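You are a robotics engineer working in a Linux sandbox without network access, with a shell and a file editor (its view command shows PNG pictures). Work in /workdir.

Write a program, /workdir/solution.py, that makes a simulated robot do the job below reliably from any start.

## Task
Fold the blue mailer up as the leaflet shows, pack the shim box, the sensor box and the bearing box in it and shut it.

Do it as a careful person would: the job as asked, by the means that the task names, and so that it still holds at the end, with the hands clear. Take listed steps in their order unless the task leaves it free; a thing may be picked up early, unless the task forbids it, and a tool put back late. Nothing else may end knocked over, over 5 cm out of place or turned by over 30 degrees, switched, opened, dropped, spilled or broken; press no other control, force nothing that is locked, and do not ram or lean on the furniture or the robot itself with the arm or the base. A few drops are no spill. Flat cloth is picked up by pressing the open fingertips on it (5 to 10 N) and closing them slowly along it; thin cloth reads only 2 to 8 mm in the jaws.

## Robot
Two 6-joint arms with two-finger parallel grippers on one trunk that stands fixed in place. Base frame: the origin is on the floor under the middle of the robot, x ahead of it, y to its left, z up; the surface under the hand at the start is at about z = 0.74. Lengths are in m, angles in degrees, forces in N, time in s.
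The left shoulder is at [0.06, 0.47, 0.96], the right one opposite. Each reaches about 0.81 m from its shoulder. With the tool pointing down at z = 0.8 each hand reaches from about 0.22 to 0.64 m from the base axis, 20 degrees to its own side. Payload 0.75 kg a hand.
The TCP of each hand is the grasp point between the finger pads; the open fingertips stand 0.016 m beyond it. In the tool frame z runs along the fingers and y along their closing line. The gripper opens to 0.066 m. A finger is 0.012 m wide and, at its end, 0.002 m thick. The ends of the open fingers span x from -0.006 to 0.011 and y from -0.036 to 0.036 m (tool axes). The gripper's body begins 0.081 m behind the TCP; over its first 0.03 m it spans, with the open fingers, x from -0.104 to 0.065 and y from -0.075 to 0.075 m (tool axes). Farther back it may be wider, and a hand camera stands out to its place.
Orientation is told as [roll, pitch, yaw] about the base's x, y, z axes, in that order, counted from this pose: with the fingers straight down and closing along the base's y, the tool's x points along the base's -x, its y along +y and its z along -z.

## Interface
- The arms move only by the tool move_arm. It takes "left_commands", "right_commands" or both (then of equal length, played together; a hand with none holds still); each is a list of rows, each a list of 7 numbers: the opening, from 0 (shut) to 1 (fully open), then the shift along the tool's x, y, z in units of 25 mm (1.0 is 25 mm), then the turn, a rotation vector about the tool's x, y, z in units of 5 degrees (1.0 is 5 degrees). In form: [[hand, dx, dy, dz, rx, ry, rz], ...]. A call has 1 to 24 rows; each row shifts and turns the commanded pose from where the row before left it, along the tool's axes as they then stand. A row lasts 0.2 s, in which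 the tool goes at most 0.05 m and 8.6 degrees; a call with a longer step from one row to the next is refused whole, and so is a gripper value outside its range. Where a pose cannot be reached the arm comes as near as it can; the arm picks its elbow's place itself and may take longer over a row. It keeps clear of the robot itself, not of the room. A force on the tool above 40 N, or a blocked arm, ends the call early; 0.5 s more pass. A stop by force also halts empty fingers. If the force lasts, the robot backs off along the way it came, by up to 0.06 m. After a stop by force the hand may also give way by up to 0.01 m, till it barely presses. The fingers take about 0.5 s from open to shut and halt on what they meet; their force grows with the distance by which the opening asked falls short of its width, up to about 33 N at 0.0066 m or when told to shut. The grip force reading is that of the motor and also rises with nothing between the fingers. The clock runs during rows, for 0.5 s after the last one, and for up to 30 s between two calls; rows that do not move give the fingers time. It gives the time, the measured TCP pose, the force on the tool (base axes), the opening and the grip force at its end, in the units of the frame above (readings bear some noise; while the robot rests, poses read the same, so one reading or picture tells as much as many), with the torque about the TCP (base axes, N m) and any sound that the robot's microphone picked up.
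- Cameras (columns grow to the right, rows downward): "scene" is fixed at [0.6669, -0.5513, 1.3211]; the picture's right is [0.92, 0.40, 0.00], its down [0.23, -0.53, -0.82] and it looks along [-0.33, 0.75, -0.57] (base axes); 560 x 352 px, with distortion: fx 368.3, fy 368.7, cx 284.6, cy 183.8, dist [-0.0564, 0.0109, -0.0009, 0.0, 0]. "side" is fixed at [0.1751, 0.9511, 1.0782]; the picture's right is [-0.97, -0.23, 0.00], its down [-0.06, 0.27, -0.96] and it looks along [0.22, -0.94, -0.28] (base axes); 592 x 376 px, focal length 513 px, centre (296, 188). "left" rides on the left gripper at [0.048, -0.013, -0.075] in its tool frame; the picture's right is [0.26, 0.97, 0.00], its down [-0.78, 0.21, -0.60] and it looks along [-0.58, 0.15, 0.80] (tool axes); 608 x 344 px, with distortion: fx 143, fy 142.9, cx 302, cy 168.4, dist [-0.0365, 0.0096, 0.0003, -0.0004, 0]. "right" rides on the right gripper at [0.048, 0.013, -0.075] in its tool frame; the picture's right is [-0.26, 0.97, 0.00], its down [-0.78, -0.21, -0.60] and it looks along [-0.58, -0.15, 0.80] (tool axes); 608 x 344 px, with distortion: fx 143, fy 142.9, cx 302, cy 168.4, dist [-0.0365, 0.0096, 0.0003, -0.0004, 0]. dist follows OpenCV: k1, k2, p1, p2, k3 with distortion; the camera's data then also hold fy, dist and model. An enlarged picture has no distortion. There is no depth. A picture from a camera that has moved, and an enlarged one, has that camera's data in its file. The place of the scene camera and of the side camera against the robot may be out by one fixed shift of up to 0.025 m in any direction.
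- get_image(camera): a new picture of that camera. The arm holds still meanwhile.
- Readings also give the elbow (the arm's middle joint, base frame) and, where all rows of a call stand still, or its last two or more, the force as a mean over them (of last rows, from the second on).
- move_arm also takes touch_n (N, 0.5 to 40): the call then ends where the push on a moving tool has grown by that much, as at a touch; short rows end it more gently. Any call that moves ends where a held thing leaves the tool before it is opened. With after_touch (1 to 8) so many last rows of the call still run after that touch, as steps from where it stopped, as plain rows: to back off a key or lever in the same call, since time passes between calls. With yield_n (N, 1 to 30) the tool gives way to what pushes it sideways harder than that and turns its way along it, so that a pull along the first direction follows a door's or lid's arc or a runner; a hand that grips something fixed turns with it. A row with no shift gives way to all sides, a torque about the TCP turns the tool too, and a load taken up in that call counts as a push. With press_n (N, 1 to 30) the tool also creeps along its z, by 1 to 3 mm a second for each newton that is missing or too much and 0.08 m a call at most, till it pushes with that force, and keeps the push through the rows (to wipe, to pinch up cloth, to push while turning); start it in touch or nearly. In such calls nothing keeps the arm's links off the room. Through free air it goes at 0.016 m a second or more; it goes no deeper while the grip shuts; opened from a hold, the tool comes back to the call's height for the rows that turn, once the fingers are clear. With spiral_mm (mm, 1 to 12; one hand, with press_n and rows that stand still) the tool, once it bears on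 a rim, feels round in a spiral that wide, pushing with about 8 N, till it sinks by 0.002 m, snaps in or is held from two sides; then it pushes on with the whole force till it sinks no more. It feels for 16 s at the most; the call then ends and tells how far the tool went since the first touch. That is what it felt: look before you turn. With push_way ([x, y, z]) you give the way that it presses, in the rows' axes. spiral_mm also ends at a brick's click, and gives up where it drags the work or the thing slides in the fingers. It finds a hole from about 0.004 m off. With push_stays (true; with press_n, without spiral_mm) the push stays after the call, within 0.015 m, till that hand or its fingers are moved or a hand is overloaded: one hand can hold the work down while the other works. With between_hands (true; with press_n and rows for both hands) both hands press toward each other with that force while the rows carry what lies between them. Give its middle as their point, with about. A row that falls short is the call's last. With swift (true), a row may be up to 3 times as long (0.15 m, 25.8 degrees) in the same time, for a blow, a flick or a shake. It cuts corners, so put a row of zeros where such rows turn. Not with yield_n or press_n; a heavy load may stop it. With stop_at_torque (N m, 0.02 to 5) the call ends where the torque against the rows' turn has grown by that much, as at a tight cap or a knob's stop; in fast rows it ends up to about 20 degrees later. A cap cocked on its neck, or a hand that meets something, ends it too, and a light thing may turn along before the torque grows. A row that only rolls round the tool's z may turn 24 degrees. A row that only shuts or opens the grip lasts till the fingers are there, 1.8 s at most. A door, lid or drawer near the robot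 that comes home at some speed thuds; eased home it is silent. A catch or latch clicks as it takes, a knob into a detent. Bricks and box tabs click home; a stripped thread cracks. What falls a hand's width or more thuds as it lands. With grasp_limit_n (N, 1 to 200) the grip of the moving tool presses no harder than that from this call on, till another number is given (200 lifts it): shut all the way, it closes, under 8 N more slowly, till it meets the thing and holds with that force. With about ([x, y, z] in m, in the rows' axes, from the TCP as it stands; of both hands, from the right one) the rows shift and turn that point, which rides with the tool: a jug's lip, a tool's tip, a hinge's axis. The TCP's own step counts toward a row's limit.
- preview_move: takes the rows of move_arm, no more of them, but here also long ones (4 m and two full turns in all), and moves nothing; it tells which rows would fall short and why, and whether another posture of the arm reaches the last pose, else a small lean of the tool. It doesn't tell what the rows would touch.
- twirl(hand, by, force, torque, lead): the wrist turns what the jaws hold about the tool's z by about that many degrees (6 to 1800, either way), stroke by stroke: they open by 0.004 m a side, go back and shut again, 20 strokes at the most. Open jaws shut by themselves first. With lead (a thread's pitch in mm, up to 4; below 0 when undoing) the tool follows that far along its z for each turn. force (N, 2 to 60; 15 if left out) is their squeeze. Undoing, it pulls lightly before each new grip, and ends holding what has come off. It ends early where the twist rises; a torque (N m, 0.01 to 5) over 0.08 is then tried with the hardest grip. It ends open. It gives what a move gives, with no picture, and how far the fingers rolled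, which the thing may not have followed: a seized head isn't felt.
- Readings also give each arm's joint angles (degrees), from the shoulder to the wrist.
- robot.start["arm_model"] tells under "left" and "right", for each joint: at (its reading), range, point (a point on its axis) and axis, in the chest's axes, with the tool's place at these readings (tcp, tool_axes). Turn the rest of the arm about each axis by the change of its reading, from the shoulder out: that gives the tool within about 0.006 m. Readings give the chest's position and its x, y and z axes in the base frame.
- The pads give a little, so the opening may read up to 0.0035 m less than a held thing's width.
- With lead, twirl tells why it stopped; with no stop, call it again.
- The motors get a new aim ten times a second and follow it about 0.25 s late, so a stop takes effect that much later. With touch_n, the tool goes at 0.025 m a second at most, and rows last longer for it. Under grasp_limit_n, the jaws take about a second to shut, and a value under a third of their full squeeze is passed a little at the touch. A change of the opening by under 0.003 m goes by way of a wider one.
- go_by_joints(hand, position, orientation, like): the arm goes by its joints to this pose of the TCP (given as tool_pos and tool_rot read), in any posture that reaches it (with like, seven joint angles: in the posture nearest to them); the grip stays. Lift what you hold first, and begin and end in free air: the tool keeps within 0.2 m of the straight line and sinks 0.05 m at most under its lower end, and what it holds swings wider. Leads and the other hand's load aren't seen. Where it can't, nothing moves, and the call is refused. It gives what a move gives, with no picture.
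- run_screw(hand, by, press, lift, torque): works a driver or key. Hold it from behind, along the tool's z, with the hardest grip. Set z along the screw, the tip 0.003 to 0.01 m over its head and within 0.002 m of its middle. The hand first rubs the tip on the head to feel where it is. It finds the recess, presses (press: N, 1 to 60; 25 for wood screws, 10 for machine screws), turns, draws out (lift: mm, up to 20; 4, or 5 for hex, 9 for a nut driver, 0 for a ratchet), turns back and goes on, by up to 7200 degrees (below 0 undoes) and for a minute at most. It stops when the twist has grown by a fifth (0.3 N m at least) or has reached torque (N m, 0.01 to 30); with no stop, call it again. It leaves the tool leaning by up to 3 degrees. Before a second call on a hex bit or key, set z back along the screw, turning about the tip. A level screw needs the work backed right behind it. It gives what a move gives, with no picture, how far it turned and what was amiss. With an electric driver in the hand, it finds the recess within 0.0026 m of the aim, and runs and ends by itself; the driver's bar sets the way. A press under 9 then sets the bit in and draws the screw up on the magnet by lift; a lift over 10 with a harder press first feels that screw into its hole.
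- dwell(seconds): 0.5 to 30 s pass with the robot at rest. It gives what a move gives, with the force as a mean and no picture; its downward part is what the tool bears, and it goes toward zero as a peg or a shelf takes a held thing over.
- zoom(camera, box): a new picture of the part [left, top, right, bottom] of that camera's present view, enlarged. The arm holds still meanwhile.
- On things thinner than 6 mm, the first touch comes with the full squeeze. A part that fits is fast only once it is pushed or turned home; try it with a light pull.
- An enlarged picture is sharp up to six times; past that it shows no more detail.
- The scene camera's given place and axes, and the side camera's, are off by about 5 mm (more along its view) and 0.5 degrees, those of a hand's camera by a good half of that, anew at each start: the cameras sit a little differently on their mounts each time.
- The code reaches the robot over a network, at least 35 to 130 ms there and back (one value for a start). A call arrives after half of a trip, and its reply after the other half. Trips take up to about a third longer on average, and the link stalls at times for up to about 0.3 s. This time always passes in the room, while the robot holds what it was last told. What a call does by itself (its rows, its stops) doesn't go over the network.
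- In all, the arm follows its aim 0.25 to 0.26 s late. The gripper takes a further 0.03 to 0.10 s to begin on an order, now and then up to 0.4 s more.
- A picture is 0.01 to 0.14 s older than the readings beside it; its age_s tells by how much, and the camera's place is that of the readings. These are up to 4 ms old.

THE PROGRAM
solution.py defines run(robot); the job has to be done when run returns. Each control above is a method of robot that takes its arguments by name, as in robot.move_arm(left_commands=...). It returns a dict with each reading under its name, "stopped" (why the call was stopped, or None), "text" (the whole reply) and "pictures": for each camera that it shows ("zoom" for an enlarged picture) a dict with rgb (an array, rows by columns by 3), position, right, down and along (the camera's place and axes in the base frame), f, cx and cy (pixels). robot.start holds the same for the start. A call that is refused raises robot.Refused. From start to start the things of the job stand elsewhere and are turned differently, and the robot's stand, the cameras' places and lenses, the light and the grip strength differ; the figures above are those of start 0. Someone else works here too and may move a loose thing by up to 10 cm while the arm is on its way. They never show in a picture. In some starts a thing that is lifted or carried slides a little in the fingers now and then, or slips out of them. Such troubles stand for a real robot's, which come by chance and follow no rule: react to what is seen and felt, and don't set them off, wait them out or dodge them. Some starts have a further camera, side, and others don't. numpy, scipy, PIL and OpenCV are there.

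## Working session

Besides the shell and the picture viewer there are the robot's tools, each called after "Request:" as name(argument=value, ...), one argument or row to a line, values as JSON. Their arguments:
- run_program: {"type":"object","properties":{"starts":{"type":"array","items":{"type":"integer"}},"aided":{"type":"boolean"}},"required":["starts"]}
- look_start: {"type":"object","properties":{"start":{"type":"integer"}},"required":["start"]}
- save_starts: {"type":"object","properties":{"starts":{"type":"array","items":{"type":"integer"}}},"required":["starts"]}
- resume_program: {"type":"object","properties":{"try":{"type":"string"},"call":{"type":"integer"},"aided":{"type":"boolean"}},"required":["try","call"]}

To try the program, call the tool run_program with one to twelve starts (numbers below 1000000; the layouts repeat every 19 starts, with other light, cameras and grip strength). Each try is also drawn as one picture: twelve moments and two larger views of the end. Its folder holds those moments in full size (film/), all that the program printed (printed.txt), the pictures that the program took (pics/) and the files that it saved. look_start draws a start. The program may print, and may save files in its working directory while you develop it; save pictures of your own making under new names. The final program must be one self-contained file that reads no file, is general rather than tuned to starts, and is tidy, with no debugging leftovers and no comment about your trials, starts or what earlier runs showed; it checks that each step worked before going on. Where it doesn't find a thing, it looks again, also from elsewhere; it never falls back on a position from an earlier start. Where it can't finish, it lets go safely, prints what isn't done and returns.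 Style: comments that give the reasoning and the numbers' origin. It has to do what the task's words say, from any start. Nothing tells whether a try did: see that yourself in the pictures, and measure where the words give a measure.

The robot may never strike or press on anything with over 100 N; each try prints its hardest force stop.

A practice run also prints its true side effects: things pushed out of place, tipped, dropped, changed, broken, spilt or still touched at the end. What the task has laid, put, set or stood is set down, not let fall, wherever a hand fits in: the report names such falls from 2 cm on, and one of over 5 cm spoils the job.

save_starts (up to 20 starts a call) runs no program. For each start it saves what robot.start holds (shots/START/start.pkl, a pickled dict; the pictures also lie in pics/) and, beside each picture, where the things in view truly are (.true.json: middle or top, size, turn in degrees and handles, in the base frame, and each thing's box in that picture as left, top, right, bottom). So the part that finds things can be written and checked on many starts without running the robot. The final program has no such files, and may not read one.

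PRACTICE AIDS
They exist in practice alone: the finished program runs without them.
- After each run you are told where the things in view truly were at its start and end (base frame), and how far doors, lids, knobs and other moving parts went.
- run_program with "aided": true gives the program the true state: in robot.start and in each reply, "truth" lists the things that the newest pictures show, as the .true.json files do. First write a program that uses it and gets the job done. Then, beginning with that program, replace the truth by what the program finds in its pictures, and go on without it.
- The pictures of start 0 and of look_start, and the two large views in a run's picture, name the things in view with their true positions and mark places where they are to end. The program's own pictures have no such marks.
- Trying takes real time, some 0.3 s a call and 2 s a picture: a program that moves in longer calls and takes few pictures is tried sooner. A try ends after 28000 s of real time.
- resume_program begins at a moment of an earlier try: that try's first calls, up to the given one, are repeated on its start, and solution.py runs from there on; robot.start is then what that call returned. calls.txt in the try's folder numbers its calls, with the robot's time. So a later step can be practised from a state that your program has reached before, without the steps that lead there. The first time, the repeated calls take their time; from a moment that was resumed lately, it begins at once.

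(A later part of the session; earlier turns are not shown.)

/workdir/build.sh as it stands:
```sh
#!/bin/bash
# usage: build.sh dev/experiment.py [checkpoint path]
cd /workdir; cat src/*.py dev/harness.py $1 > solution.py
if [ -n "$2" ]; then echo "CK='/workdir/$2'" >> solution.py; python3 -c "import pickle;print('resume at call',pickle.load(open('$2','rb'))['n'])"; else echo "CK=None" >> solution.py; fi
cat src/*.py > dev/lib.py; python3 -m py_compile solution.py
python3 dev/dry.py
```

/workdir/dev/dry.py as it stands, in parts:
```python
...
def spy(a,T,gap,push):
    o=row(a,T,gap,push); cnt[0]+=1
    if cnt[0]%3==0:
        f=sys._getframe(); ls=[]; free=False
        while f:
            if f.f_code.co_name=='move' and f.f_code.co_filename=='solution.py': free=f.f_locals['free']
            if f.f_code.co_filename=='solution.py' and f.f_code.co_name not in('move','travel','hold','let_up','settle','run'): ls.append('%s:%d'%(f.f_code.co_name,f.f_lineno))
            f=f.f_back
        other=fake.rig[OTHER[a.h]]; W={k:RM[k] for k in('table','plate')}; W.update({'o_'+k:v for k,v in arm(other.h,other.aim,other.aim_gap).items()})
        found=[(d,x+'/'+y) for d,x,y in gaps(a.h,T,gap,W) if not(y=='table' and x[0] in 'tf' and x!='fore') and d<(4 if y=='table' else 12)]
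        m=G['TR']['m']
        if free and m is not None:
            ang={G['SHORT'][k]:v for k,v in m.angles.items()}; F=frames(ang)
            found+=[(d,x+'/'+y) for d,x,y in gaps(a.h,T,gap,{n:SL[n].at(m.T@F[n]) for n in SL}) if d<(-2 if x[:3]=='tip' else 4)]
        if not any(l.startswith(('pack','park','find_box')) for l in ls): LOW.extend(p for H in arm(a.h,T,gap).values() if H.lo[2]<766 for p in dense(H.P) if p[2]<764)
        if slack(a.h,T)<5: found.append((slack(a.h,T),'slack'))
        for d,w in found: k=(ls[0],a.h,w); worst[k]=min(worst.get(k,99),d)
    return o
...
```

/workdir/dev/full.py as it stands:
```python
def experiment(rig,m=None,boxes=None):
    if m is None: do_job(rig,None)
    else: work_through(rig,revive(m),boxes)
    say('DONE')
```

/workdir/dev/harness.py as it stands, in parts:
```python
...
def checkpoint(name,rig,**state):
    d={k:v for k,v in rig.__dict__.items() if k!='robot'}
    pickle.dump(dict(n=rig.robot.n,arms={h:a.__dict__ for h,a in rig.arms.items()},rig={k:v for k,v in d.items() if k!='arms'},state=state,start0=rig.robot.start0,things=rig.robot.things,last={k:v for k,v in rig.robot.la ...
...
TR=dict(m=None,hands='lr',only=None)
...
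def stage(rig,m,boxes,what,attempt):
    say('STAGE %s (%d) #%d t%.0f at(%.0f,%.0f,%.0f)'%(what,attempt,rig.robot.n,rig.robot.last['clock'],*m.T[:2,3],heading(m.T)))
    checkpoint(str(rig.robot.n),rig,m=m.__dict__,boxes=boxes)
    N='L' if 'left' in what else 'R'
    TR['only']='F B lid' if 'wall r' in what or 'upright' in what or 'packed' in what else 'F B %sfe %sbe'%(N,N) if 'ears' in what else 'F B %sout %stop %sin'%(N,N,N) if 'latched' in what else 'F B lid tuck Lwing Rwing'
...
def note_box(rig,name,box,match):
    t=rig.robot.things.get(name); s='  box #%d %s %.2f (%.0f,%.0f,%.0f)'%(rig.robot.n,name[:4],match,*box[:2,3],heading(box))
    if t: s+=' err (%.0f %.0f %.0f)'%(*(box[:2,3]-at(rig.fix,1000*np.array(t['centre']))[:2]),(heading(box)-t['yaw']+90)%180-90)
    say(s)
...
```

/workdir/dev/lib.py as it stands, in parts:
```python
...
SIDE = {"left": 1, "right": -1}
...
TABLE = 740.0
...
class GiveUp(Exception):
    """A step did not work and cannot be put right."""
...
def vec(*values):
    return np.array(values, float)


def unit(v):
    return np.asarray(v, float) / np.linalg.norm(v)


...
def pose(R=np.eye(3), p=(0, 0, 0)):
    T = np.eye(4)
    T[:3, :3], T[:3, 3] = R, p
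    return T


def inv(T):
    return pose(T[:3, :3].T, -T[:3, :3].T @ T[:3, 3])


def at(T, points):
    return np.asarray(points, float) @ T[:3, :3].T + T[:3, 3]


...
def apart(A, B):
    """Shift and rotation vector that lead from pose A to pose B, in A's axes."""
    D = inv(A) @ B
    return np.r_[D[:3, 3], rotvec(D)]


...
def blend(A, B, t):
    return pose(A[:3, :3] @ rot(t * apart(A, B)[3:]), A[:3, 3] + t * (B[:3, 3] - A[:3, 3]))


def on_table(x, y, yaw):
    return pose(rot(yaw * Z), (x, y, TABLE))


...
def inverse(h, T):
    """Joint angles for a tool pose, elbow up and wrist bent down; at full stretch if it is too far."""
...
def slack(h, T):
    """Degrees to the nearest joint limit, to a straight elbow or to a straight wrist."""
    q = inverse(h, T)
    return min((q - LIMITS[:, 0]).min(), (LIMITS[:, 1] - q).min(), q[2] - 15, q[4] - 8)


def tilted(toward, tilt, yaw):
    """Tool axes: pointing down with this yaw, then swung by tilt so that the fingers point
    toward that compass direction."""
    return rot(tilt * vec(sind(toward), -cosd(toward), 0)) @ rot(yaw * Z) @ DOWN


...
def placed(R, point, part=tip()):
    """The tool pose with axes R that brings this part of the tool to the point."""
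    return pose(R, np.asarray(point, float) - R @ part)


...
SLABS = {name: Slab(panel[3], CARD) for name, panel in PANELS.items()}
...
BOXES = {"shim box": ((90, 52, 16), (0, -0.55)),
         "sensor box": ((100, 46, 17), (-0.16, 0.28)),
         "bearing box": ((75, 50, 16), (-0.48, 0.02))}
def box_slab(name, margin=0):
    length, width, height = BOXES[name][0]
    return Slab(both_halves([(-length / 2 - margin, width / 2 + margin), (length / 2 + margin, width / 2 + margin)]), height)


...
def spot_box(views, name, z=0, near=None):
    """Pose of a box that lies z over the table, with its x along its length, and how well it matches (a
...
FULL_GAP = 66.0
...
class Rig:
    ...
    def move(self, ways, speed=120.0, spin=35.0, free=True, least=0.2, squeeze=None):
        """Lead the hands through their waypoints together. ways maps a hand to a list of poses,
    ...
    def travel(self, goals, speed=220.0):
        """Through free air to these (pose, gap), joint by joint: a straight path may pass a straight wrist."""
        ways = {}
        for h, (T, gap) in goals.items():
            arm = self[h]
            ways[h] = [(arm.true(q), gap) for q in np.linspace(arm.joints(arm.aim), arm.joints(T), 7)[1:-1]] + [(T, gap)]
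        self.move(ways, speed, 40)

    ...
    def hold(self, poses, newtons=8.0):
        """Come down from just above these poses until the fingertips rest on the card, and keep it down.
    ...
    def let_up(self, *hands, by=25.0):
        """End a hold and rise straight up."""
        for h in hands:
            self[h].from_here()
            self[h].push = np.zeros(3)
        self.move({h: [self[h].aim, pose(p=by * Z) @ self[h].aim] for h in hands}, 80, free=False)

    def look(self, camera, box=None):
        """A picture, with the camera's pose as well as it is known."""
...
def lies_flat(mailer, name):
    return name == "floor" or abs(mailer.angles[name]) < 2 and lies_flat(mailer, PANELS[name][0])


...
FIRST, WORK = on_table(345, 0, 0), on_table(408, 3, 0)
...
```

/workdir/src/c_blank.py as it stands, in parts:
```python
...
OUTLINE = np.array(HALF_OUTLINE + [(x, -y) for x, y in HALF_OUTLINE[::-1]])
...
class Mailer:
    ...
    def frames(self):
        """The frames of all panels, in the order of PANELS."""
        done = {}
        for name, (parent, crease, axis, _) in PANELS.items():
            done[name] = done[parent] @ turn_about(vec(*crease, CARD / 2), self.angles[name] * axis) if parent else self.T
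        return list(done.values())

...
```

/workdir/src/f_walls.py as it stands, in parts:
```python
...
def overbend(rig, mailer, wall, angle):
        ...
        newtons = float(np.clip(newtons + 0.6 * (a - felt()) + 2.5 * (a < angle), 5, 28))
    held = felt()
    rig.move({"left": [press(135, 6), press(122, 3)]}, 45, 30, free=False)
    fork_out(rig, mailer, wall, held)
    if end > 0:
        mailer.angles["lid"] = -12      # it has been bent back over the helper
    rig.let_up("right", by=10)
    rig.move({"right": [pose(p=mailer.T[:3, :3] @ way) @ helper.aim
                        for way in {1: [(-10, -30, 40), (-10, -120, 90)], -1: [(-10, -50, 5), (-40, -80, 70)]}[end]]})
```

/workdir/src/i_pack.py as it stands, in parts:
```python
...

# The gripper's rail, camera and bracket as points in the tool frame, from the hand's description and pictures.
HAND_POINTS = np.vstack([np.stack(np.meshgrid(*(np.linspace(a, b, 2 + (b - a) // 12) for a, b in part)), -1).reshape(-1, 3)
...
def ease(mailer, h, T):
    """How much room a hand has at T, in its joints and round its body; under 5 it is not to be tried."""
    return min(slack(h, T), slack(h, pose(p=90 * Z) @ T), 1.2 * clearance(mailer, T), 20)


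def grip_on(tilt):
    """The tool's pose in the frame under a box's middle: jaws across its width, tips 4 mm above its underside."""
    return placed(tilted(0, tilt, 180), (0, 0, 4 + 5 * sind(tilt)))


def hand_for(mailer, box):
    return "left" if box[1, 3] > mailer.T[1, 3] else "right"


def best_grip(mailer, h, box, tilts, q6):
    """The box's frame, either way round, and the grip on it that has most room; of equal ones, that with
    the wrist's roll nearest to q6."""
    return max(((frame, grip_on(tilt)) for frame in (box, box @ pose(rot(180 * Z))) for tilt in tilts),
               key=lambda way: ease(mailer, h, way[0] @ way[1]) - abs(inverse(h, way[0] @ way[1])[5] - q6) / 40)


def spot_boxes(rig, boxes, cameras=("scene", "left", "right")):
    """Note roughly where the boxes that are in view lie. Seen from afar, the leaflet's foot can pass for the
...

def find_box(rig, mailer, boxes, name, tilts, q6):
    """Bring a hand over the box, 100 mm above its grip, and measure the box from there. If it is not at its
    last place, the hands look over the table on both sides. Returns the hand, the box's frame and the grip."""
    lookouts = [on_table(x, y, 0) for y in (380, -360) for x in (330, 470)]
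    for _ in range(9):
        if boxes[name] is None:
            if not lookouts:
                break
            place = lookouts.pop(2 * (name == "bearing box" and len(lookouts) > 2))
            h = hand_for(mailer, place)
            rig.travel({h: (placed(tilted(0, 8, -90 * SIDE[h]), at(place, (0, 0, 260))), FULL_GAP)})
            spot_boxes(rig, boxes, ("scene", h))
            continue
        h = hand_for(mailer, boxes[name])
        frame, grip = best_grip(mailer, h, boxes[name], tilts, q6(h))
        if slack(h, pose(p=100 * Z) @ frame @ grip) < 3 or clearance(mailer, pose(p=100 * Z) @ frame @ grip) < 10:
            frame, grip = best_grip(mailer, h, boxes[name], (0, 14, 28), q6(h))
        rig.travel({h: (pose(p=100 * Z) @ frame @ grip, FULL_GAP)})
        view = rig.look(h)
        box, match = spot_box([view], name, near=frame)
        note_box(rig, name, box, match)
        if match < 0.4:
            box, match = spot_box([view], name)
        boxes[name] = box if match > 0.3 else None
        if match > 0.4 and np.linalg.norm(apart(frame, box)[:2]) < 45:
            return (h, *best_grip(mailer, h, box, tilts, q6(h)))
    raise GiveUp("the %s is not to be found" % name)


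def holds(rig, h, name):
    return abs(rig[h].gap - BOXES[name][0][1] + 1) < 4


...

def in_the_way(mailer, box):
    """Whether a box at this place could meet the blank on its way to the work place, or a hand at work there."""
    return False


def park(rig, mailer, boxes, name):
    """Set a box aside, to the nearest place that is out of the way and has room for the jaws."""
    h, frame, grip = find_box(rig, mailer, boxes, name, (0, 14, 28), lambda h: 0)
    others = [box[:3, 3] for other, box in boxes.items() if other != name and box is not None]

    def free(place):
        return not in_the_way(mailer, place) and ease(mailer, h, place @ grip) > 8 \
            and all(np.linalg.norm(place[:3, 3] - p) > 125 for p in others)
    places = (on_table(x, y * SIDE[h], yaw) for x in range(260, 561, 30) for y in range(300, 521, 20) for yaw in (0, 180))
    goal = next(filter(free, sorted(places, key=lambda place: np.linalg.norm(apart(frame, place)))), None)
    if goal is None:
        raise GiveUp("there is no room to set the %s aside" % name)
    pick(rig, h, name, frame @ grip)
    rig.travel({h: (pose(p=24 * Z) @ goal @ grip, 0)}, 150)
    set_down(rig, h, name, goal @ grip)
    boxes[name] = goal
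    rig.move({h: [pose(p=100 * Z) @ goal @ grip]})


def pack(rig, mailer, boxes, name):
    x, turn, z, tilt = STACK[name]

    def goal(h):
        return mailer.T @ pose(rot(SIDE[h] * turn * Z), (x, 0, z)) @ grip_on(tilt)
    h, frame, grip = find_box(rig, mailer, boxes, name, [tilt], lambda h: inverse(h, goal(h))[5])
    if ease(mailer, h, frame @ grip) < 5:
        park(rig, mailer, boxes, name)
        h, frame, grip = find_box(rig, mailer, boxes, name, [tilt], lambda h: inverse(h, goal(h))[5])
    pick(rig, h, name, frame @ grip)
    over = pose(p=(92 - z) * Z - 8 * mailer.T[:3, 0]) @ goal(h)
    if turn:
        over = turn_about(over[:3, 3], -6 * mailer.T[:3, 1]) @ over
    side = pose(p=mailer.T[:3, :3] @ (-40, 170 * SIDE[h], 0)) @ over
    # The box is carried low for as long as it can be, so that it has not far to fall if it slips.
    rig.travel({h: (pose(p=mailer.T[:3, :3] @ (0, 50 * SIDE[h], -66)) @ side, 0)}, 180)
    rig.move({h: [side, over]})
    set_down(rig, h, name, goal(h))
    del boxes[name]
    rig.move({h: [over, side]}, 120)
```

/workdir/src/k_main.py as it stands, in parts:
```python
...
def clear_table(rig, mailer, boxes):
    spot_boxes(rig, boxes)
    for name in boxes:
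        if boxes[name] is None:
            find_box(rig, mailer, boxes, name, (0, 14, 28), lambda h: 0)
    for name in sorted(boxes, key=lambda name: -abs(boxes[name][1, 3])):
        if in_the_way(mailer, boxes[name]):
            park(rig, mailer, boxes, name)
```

```bash
cd /workdir; python3 - <<'E'
s=open('src/i_pack.py').read()
a=s.index('def in_the_way'); b=s.index('def park')
s=s[:a]+'''def in_the_way(mailer, name, box):
    """Whether a box at this place could meet the blank as it slides to the work place, or a hand that works
    low over the table there (the two rectangles hold all that the hands sweep up to 24 mm high)."""
    points = at(box, box_slab(name, 8).hull)
    x, y = points[:, 0], np.abs(points[:, 1])
    if ((x > 250) & (x < 555) & (y < 305) | (x > 380) & (x < 480) & (y < 380)).any():
        return True
    return lies_flat(mailer, "lid") and any(
        cv2.pointPolygonTest(np.float32(OUTLINE), tuple(p[:2]), False) > 0
        for t in np.linspace(0, 1, 6) for p in at(inv(blend(mailer.T, FIRST, t)), points))


'''+s[b:]
s=s.replace("not in_the_way(mailer, place) and","not in_the_way(mailer, name, place) and abs(place[1, 3]) > 370 and")
s=s.replace("range(300, 521, 20)","range(380, 521, 20)").replace(" and abs(place[1, 3]) > 370 and"," and")
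s=s.replace('''        return not in_the_way(mailer, name, place) and ease(mailer, h, place @ grip) > 8 \\
            and all(np.linalg.norm(place[:3, 3] - p) > 125 for p in others)''','''        return all(np.linalg.norm(place[:3, 3] - p) > 120 for p in others) and ease(mailer, h, place @ grip) > 8 \\
            and not any(in_the_way(mailer, name, pose(p=-inward * SIDE[h] * Y) @ place) for inward in (0, 25))''')
open('src/i_pack.py','w').write(s)
s=open('src/k_main.py').read(); s=s.replace("in_the_way(mailer, boxes[name])","in_the_way(mailer, name, boxes[name])"); open('src/k_main.py','w').write(s)
E
./build.sh dev/full.py >/dev/null; for n in $(seq 0 18); do (echo "$n $(python3 dev/dry.py $n | tr '\n' ' ' | tr ';' '\n' | grep -v 'lean_on\|fork_\|enter_floor\|roll_flap\|rail/lid 4$' | sed 's/shift_blank:[0-9]* . \(tip[^ ]* -3,\?\)*//' | tr -d '\n')") ; done
```

```text
0 DONE dry: 821 s   overbend:1106 r rail/Rwing 3
1 DONE dry: 804 s   overbend:1106 r rail/Rwing 3 pack:1525 l f+1/F 3 
2 DONE dry: 834 s   overbend:1106 r rail/Rwing 3 pick:1452 l f-1/plate 0 pick:1454 l f-1/plate -5,rail/plate 10 pack:1525 l f+1/F 3 
3 DONE dry: 818 s  
4 DONE dry: 820 s  
5 DONE dry: 817 s  
6 DONE dry: 821 s   set_down:1465 l rail/lid 4 
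7 DONE dry: 820 s  tip+1/Rwing -2 overbend:1106 r rail/Rwing 3 set_down:1465 l rail/lid 4 
8 DONE dry: 835 s pick:1451 l f+1/plate -11,tip+1/plate -2,bracket/plate 8 pick:1452 l f+1/plate -36,bracket/plate -20,tip+1/plate -3 pick:1454 l f+1/plate -43,bracket/plate -33,rail/plate -15 pick:1457 l bracket/plate -33,f+1/plate -12,rail/plate -11 park:1500 l rail/plate -5,bracket/plate 4,f+1/plate 7   pack:1525 l f+1/F 3 
9 DONE dry: 815 s   pack:1525 l f+1/F 3 
10 DONE dry: 843 s   pack:1525 l f+1/F 3 
11 DONE dry: 820 s   set_down:1465 l rail/lid 4 
12 DONE dry: 825 s pick:1454 r rail/plate 10  rail/o_rail 12 pack:1525 l f+1/F 3 
13 DONE dry: 803 s  tip-1/Rwing -2
14 DONE dry: 815 s   pack:1525 l f+1/F 3 
15 DONE dry: 820 s  tip+1/Rout -2 overbend:1106 r rail/Rwing 3 set_down:1465 l rail/lid 4 
16 DONE dry: 833 s   overbend:1106 r rail/Rwing 3 set_down:1465 l rail/lid 4 
17 DONE dry: 819 s  
18 DONE dry: 833 s   pack:1525 l f+1/F 3 
```

```bash
cd /workdir; cat > dev/ed.py <<'E'
def sub(f,*pairs):
    p='/workdir/'+(f if '/' in f else 'src/'+f); s=open(p).read()
    for a,b in pairs:
        assert s.count(a)>=1,(f,a); s=s.replace(a,b)
    open(p,'w').write(s)
def cut(f,a,b,new):
    p='/workdir/'+(f if '/' in f else 'src/'+f); s=open(p).read(); i=s.index(a); j=s.index(b,i) if b else len(s)
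    open(p,'w').write(s[:i]+new+s[j:])
E
cd dev; python3 - <<'E'
from ed import *
cut('i_pack.py',"# The gripper's rail","def grip_on",'''# The gripper's rail, camera and bracket, and the thick part of the +y finger when shut, as points in the
# tool frame, from the hand's description and pictures.
BODY, KNUCKLE = (
    np.vstack([np.stack(np.meshgrid(*(np.linspace(a, b, 2 + (b - a) // 12) for a, b in part)), -1).reshape(-1, 3)
               for part in parts])
    for parts in ((((-33, 22), (-80, 80), (-110, -78)), ((22, 66), (-24, 24), (-98, -68)), ((-104, -30), (-23, 23), (-112, -81))),
                  (((-33, 25), (25, 25), (-46, -46)), ((-25, 17), (32, 32), (-78, -78)), ((-17, 16), (14, 14), (-15, -15)))))
TRUNK = np.array([(-200, -620, 783), (172, 620, 835)])      # the plate that the arms stand on


def clearance(mailer, T, gap):
    """Distance from the gripper to the trunk and to the rectangles round the mailer's raised panels."""
    hand = np.vstack([BODY, KNUCKLE + gap / 2 * Y, (KNUCKLE + gap / 2 * Y) * (1, -1, 1)])
    blocks = [(np.eye(4), *TRUNK)] + [(frame, slab.hull.min(0), slab.hull.max(0))
                                      for frame, slab in zip(mailer.frames(), SLABS.values())]
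    return min(np.linalg.norm(points - np.clip(points, low, high), axis=1).min()
               for frame, low, high in blocks for points in [at(inv(frame) @ T, hand)])


def ease(mailer, h, T, gap=FULL_GAP):
    """How much room a hand has at T and above it, in its joints and round its body; under 6 it is not to be tried."""
    return min(min(slack(h, U), clearance(mailer, U, gap), 20) for U in (pose(p=z * Z) @ T for z in (0, 30, 60, 100)))


''')
cut('i_pack.py',"def find_box","def holds",'''def touch_on(mailer, h, name, box):
    """The pose with most room in which shut fingertips rest on the middle of a box."""
    return max((placed(tilted(toward * SIDE[h], 12, yaw), at(box, (0, 0, BOXES[name][0][2] + 1)))
                for toward in (-90, -150, 0) for yaw in range(-135, 181, 45)), key=lambda T: ease(mailer, h, T, 0))


def coax(rig, mailer, h, name, box):
    """A box that has no room for the jaws is slid 70 mm toward the open table under a fingertip."""
    T, way = touch_on(mailer, h, name, box), unit(vec(390, 470 * SIDE[h], TABLE) - box[:3, 3])
    rig.travel({h: (pose(p=70 * Z) @ T, 0)})
    rig.hold({h: T}, 5)
    T = rig[h].aim
    rig.move({h: [(pose(p=far * way) @ T, 0, 3 * way - 5 * Z) for far in (5, 70)]}, 40, free=False)
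    rig.let_up(h, by=70)
    return pose(p=70 * way) @ box


def find_box(rig, mailer, boxes, name, tilts=(0, 14, 28), q6=lambda h: 0):
    """Bring a hand over the box, 100 mm above its grip, and measure the box from there. If it is not at its
    last place, the hands look over the table on both sides. Returns the hand, the box's frame and the grip."""
    lookouts = [on_table(x, y, 0) for y in (380, -360)[::-1 if name == "bearing box" else 1] for x in (330, 470)]
    for _ in range(10):
        if boxes[name] is None:
            if not lookouts:
                break
            h = hand_for(mailer, lookouts[0])
            rig.travel({h: (placed(tilted(0, 8, -90 * SIDE[h]), at(lookouts.pop(0), (0, 0, 260))), FULL_GAP)})
            spot_boxes(rig, boxes, ("scene", h))
            continue
        h = hand_for(mailer, boxes[name])
        frame, grip = best_grip(mailer, h, boxes[name], tilts, q6(h))
        T = frame @ grip if ease(mailer, h, frame @ grip) > 6 else touch_on(mailer, h, name, frame)
        rig.travel({h: (pose(p=100 * Z) @ T, FULL_GAP)})
        view = rig.look(h)
        box, match = spot_box([view], name, near=frame)
        note_box(rig, name, box, match)
        if match < 0.35:
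            box, match = spot_box([view], name)
        boxes[name] = box if match > 0.3 else None
        if match > 0.35 and np.linalg.norm(apart(frame, box)[:2]) < 45:
            frame, grip = best_grip(mailer, h, box, tilts, q6(h))
            if ease(mailer, h, frame @ grip) > 6:
                return h, frame, grip
            boxes[name] = coax(rig, mailer, h, name, box)
    raise GiveUp("the %s is not to be found" % name)


''')
sub('i_pack.py',("find_box(rig, mailer, boxes, name, (0, 14, 28), lambda h: 0)","find_box(rig, mailer, boxes, name)"),
('''    if ease(mailer, h, frame @ grip) < 5:
        park(rig, mailer, boxes, name)
        h, frame, grip = find_box(rig, mailer, boxes, name, [tilt], lambda h: inverse(h, goal(h))[5])
''',''))
sub('k_main.py',("find_box(rig, mailer, boxes, name, (0, 14, 28), lambda h: 0)","spot_again(rig, mailer, boxes, name)"),("spot_again","find_box"))
sub('f_walls.py',("(-10, -120, 90)","(-25, -120, 90)"))
sub('dev/harness.py',("    checkpoint(str(rig.robot.n)","    if rig.robot.last['clock']>TR.get('until',1500) or attempt>2: raise SystemError('enough')\n    checkpoint(str(rig.robot.n)"))
E
cd ..; ./build.sh dev/full.py >/dev/null; for n in $(seq 0 18); do (echo "$n $(python3 dev/dry.py $n | tr '\n' ' ' | tr ';' '\n' | grep -v 'lean_on\|fork_\|enter_floor\|roll_flap\|rail/lid 4$\|f+1/F 3$' | sed 's/shift_blank:[0-9]* . \(tip[^ ]* -[23],\?\)*//' | tr -d '\n')") ; done | grep -v "s *$"
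```

```text
0 DONE dry: 821 s   overbend:1106 r rail/Rwing 3
1 DONE dry: 804 s   overbend:1106 r rail/Rwing 3 pack:1544 l f+1/F 3 
2 DONE dry: 828 s   overbend:1106 r rail/Rwing 3
6 DONE dry: 821 s   set_down:1487 l rail/lid 4 
7 DONE dry: 820 s   overbend:1106 r rail/Rwing 3 set_down:1487 l rail/lid 4 
8 DONE dry: 844 s   overbend:1106 r rail/Rwing 3 set_down:1487 l rail/lid 4 
9 DONE dry: 815 s   pack:1544 l f+1/F 3 
10 DONE dry: 843 s   pack:1544 l f+1/F 3 
11 DONE dry: 820 s   set_down:1487 l rail/lid 4 
12 DONE dry: 825 s pick:1476 r rail/plate 10  rail/o_rail 12 pack:1544 l f+1/F 3 
14 DONE dry: 815 s   pack:1544 l f+1/F 3 
15 DONE dry: 820 s   overbend:1106 r rail/Rwing 3 set_down:1487 l rail/lid 4 
16 DONE dry: 833 s   overbend:1106 r rail/Rwing 3 set_down:1487 l rail/lid 4 
18 DONE dry: 833 s   pack:1544 l f+1/F 3 
```

```bash
cd /workdir && ls src dev && cat dev/full.py && cat src/k_main.py && cat build.sh
```

```text
dev:
an3.py
an3b.py
blank0.py
catchlog.py
dry.py
e1.py
e2.py
ed.py
env1.py
fit1.py
fit2.py
fit3.py
fit4.py
fit5.py
fitf.py
fitf2.py
fitf3.py
fitf4.py
fitf5.py
fitk.py
full.py
harness.py
kin.py
lib.py
mkck.py
model.py
p1.py
p2.py
p3.py
p4.py
p5.py
p6.py
p7.py
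p8.py
p9.py
plan.py
plot.py
rig0.py
show.py
surv.py
tbox0.py
tbox1.py
tbox2.py
tr.py
tsurv.py
v
vis0.py
x1.py
x10.py
x11.py
x12.py
x13.py
x14.py
x15.py
x16.py
x17.py
x18.py
x19.py
x2.py
x20.py
x21.py
x22.py
x23.py
x24.py
x25.py
x26.py
x27.py
x3.py
x4.py
x5.py
x6.py
x7.py
x8.py
x9.py

src:
a_geom.py
b_camera.py
c_blank.py
c_shape.py
d_rig.py
d_see.py
e_fold.py
f_walls.py
g_ears.py
h_sides.py
i_pack.py
j_lid.py
k_main.py
def experiment(rig,m=None,boxes=None):
    if m is None: do_job(rig,None)
    else: work_through(rig,revive(m),boxes)
    say('DONE')


# ---------------------------------------------------------------- the job

def back_off(rig):
    """After a mishap: let go, draw each hand back along its fingers, then up and out to its own side."""
    for h, arm in rig.arms.items():
        arm.from_here()
        arm.part, arm.push = tip(), NO_PUSH
    for h, arm in rig.arms.items():
        for way in (lambda T: T, lambda T: pose(p=10 * Z) @ T @ pose(p=-60 * Z), lambda T: pose(p=(-15, 50 * SIDE[h], 70)) @ T):
            try:
                if arm.aim[2, 3] < TABLE + 230:
                    rig.move({h: [(way(arm.aim), min(arm.gap + 10, FULL_GAP))]}, 70, free=False, least=0.6, squeeze=200)
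            except GiveUp:
                arm.from_here()
    for h in SIDE:
        rig.travel({h: (parked(h), FULL_GAP)})


def steps(rig, mailer, boxes):
    """The leaflet's steps: what each brings about, the test for it, the work, and the creases that it bends."""
    angles = mailer.angles
    yield ("the blank at the work place", lambda: angles["back wall"] > 20 or np.linalg.norm(apart(mailer.T, FIRST)) < 12,
           lambda: shift_blank(rig, mailer, FIRST), [])
    for wall in ("back wall", "front wall"):
        yield "the %s raised" % wall, lambda: angles[wall] > 30, lambda: raise_wall(rig, mailer, wall), [wall]
        yield "the %s upright" % wall, lambda: angles[wall] > 76, lambda: overbend(rig, mailer, wall, 151), [wall]
    for h in SIDE:
        ears = [h + " front ear", h + " back ear"]
        yield "the %s ears in" % h, lambda: min(map(angles.get, ears)) > 75, lambda: fold_ears(rig, mailer, h), ears
    for h in SIDE:
        yield "the %s wall latched" % h, lambda: h in mailer.latched, lambda: fold_side(rig, mailer, h), side_creases(h)
    for name in STACK:
        yield "the %s packed" % name, lambda: name not in boxes, lambda: pack(rig, mailer, boxes, name), []
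    wings = [h + " lid wing" for h in SIDE]
    yield ("the lid shut", lambda: angles["back wall"] + angles["lid"] > 168 and min(map(angles.get, wings)) > 75,
           lambda: close_up(rig, mailer), ["lid", "tuck flap"] + wings)


def do_job(rig, left):
    blank = spot_blank(rig.look("scene"))[0]
    rig.move({h: [parked(h)] for h in SIDE}, 200, 40)
    mailer, boxes = Mailer(calibrate(rig, blank)), dict.fromkeys(BOXES)
    begun(rig, mailer, boxes)
    work_through(rig, mailer, boxes)


def work_through(rig, mailer, boxes):
    for what, done, work, creases in steps(rig, mailer, boxes):
        for attempt in range(5):
            if done():
                break
            if attempt == 4:
                raise GiveUp("could not get " + what)
            stage(rig, mailer, boxes, what, attempt)
            try:
                if len(mailer.latched) < 2:
                    clear_table(rig, mailer, boxes)
                work()
            except GiveUp as trouble:
                print("On the way to %s: %s" % (what, trouble))
                mishap(rig, trouble)
                back_off(rig)
            survey(rig, mailer, unsure=creases)


def clear_table(rig, mailer, boxes):
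    spot_boxes(rig, boxes)
    for name in boxes:
        if boxes[name] is None:
            find_box(rig, mailer, boxes, name)
    for name in sorted(boxes, key=lambda name: -abs(boxes[name][1, 3])):
        if in_the_way(mailer, name, boxes[name]):
            park(rig, mailer, boxes, name)
#!/bin/bash
# usage: build.sh dev/experiment.py [checkpoint path]
cd /workdir; cat src/*.py dev/harness.py $1 > solution.py
if [ -n "$2" ]; then echo "CK='/workdir/$2'" >> solution.py; python3 -c "import pickle;print('resume at call',pickle.load(open('$2','rb'))['n'])"; else echo "CK=None" >> solution.py; fi
cat src/*.py > dev/lib.py; python3 -m py_compile solution.py
python3 dev/dry.py
```

```bash
cd /workdir && ./build.sh dev/full.py 2>&1 | tail -5; cat dev/harness.py
```

```text
DONE
dry: 804 s shift_blank:930 l tip+1/Lbe -3,tip+1/Lwing -3,tip+1/lid -3; shift_blank:930 r tip-1/Rout -3,tip+1/Rout -3; fork_out:1060 l f+1/Lfe -1; overbend:1106 r rail/Rwing 3; fork_in:1051 l f+1/Lfe 1; enter_floor:1148 r f+1/F 2,f-1/F 2; roll_flap:1315 l rail/o_rail 10; roll_flap:1328 l f+1/Lbe 2,f+1/Lfe 4; roll_flap:1315 r rail/o_rail 10; roll_flap:1328 r f-1/Rbe 2,f-1/Rfe 4; pack:1544 l f+1/F 3


# ================= development only =================
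import pickle, os, sys, time, copy
np.set_printoptions(precision=1,suppress=True,linewidth=200)
class Spy:
    def __init__(s,robot,n=0):
        s.robot=robot; s.start=robot.start; s.Refused=robot.Refused; s.n=n; s.log=[]; s.last=robot.start; s.rig=None; s.tag=''; s.things={}; s.see(robot.start)
    def see(s,r):
        for t in r.get('truth',[]): s.things[t['name']]=dict(t,n=s.n)
    def __getattr__(s,name):
        f=getattr(s.robot,name)
        def call(**k):
            r=f(**k); s.n+=1; s.see(r)
            if 'clock' in r: s.last=r
            elif 'truth' in r: s.last=dict(s.last,truth=r['truth'])
            e=dict(n=s.n,name=name,k=k,r=dict(r),tag=s.tag)
            if name=='move_arm' or name=='dwell': e['r'].pop('pictures',None)
            if s.rig: e['arms']={h:dict(a.__dict__) for h,a in s.rig.arms.items()}; e['scene_fix']=s.rig.scene_fix; e['fix']=getattr(s.rig,'fix',np.eye(4))
            s.log.append(e)
            for line in r.get('text','').split('\n'):
                if 'clock' in r and not line.startswith(('left_','right_','chest','clock')) and 'joints allow' not in line and 'stops so far' not in line: say('   [%d] TEXT'%s.n,line[:90])
            return r
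        return call
_out=None
def say(*a):
    global _out
    if _out is None: _out=open('out.txt','w')
    print(*a,file=_out,flush=True)
SHORT={'front wall':'F','back wall':'B','lid':'lid','tuck flap':'tuck'}
for _s in ('left','right'):
    for _k,_v in (('front ear','fe'),('back ear','be'),('outer wall','out'),('wall top','top'),('inner wall','in'),('lid wing','wing')): SHORT[_s+' '+_k]=_s[0].upper()+_v
def truth(rig,only=None):
    tr={t['name']:t for t in rig.robot.last.get('truth',[])}; o=[]
    if 'blue mailer' in tr: m=tr['blue mailer']; o.append('M(%d,%d,%d y%d t%s)'%(*(1000*np.array(m['centre'])-[0,0,741]),wrap(m['yaw']+90),m['tilt']))
    for k,v in SHORT.items():
        t=tr.get('blue mailer '+k)
        if t and (only is None and abs(t['now'])>1.6 or only and v in only.split()): o.append('%s=%d'%(v,round(t['now'])))
    return ' '.join(o)
def checkpoint(name,rig,**state):
    d={k:v for k,v in rig.__dict__.items() if k!='robot'}
    pickle.dump(dict(n=rig.robot.n,arms={h:a.__dict__ for h,a in rig.arms.items()},rig={k:v for k,v in d.items() if k!='arms'},state=state,start0=rig.robot.start0,things=rig.robot.things,last={k:v for k,v in rig.robot.last.items() if k!='pictures'}),open('ck_%s.pkl'%name,'wb'))
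def begin(robot,ck=None):
    spy=Spy(robot)
    if ck is None:
        rig=Rig(spy); spy.start0={k:v for k,v in robot.start['pictures'].items()}; state={}
    else:
        c=min((pickle.load(open(k,'rb')) for k in ck.split(',')),key=lambda c:sum(np.linalg.norm(c['arms'][h]['read'][:3,3]-1000*np.array(robot.start[h+'_tool_pos'])) for h in SIDE)); rig=Rig.__new__(Rig); rig.__dict__.update(c['rig']); rig.robot=spy; rig.arms={}
        for h,d in c['arms'].items(): a=Arm.__new__(Arm); a.part=tip(); a.__dict__.update(d); rig.arms[h]=a
        spy.n=c['n']; spy.start0=c['start0']; state=c['state']; spy.things=c.get('things',{})
    spy.rig=rig
    return rig,state
def run(robot):
    rig,state=begin(robot,CK)
    try: experiment(rig,**state)
    except Exception:
        import traceback; say(traceback.format_exc()[-700:])
    say('END t%.0f'%rig.robot.last['clock'],truth(rig,'F B lid tuck Lwing Rwing')); boxes_now(rig)
    pickle.dump(rig.robot.log,open('log.pkl','wb'))
PIV={'back wall':(56.5,0),'front wall':(-56.5,0),'lid':(129.5,0),'tuck flap':(239.3,0)}
for _h,_s in SIDE.items():
    for _k,_v in (('front ear',(-93.8,90)),('back ear',(93.8,90)),('outer wall',(0,93.2)),('wall top',(0,166.2)),('inner wall',(0,173.1)),('lid wing',(182.9,82.2))): PIV[_h+' '+_k]=(_v[0],_v[1]*_s)
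_LAST=dict(T=np.eye(4),angles={})
def true_mailer(reply,angles=None):
    tr={t['name']:t for t in reply.get('truth',[])}; m=tr.get('blue mailer'); M=Mailer(np.eye(4))
    M.angles.update(angles or _LAST['angles'])
    seen={k:tr['blue mailer '+k] for k in PIV if 'blue mailer '+k in tr}
    for k,t in seen.items(): M.angles[k]=t['now']
    def known(k): return k=='floor' or k in seen and known(PANELS[k][0])
    ks=[k for k in seen if known(PANELS[k][0])]
    A=np.array([vec(0,0,1)]*bool(m)+[at(M.frame(PANELS[k][0]),(*PIV[k],1.5)) for k in ks]); Bp=1000*np.array(([m['centre']] if m else [])+[seen[k]['pivot'] for k in ks])
    M.seen=list(seen); M.known=bool(m) or len(ks)>1
    if not M.known: M.T=_LAST['T']; return M
    f=lambda x:np.r_[(at(on_table(*x),A)-Bp)[:,:2].ravel(),wrap(x[2]-m['yaw']-90) if m else 0]
    M.T=on_table(*least_squares(f,[*Bp[0,:2],m['yaw']+90 if m else 0]).x); _LAST.update(T=M.T,angles=dict(M.angles)); return M
def true_place(rig): return true_mailer(rig.robot.last).T
def aided(rig): return 'truth' in rig.robot.last
TR=dict(m=None,hands='lr',only=None)
DRY=False
def trace(rig,tag):
    s=tag+' #%d t%.0f'%(rig.robot.n,rig.robot.last['clock']); I=inv(rig.fix@true_place(rig)) if aided(rig) else inv(TR['m'].T)
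    for h in SIDE:
        if h[0] in TR['hands']:
            a=rig[h]; p=a.part; s+=' %s%s e%s'%(h[0],np.round(at(I@a.T,p)).astype(int),np.round(at(I@a.aim,p)-at(I@a.T,p)).astype(int))
    say('  '+' '.join(s.split()).replace('[ ','['),truth(rig,TR['only']))
def revive(d):
    m=Mailer(np.eye(4)); m.__dict__.update(d); TR['m']=m; return m
def begun(rig,m,boxes):
    TR['m']=m; rig.fix=m.T@inv(true_place(rig)) if aided(rig) else np.eye(4)
def stage(rig,m,boxes,what,attempt):
    say('STAGE %s (%d) #%d t%.0f at(%.0f,%.0f,%.0f)'%(what,attempt,rig.robot.n,rig.robot.last['clock'],*m.T[:2,3],heading(m.T)))
    if rig.robot.last['clock']>TR.get('until',1500) or attempt>2: raise SystemError('enough')
    checkpoint(str(rig.robot.n),rig,m=m.__dict__,boxes=boxes)
    N='L' if 'left' in what else 'R'
    TR['only']='F B lid' if 'wall r' in what or 'upright' in what or 'packed' in what else 'F B %sfe %sbe'%(N,N) if 'ears' in what else 'F B %sout %stop %sin'%(N,N,N) if 'latched' in what else 'F B lid tuck Lwing Rwing'
def mishap(rig,trouble):
    import traceback
    say('MISHAP #%d'%rig.robot.n,trouble,'in',' '.join('%s:%d'%(f.name,f.lineno) for f in traceback.extract_tb(trouble.__traceback__)[2:] if f.name not in('move','row','<listcomp>','<dictcomp>'))); trace(rig,'at')
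def note(rig,m,new,stray,met):
    L=rig.robot.log; k=0
    while k<len(L) and L[-1-k]['name']=='get_image' and 'prior' not in L[-1-k]: L[-1-k].update(prior=(m.T.copy(),dict(m.angles),set(m.latched)),tag='survey',fit=(new.T,dict(new.angles))); k+=1
    s='  seen #%d stray %.2f met %d moved %s'%(rig.robot.n,stray,met,np.round(apart(m.T,new.T)[[0,1,5]]).astype(int))
    if aided(rig):
        t=true_mailer(dict(truth=[x for e in L[-max(k,1):] for x in e['r'].get('truth',[])]),new.angles)
        s+=' err %s '%(apart(rig.fix@t.T,new.T)[[0,1,5]] if t.known else '?')+' '.join('%s%.0f:%+.0f'%(SHORT[k],a,new.angles[k]-a) for k,a in t.angles.items() if abs(new.angles[k]-a)>4)
    else: s+=' '+' '.join('%s=%.0f'%(SHORT[k],a) for k,a in new.angles.items() if abs(a-m.angles[k])>4)
    say(s)
def note_box(rig,name,box,match):
    t=rig.robot.things.get(name); s='  box #%d %s %.2f (%.0f,%.0f,%.0f)'%(rig.robot.n,name[:4],match,*box[:2,3],heading(box))
    if t: s+=' err (%.0f %.0f %.0f)'%(*(box[:2,3]-at(rig.fix,1000*np.array(t['centre']))[:2]),(heading(box)-t['yaw']+90)%180-90)
    say(s)
def boxes_now(rig):
    I=inv(true_place(rig)); say('  boxes',[(t['name'][:4],np.round(at(I,1000*np.array(t['centre']))).astype(int).tolist(),round(wrap(t['yaw']+heading(I))),t['tilt']) for k,t in rig.robot.things.items() if k in BOXES])
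```

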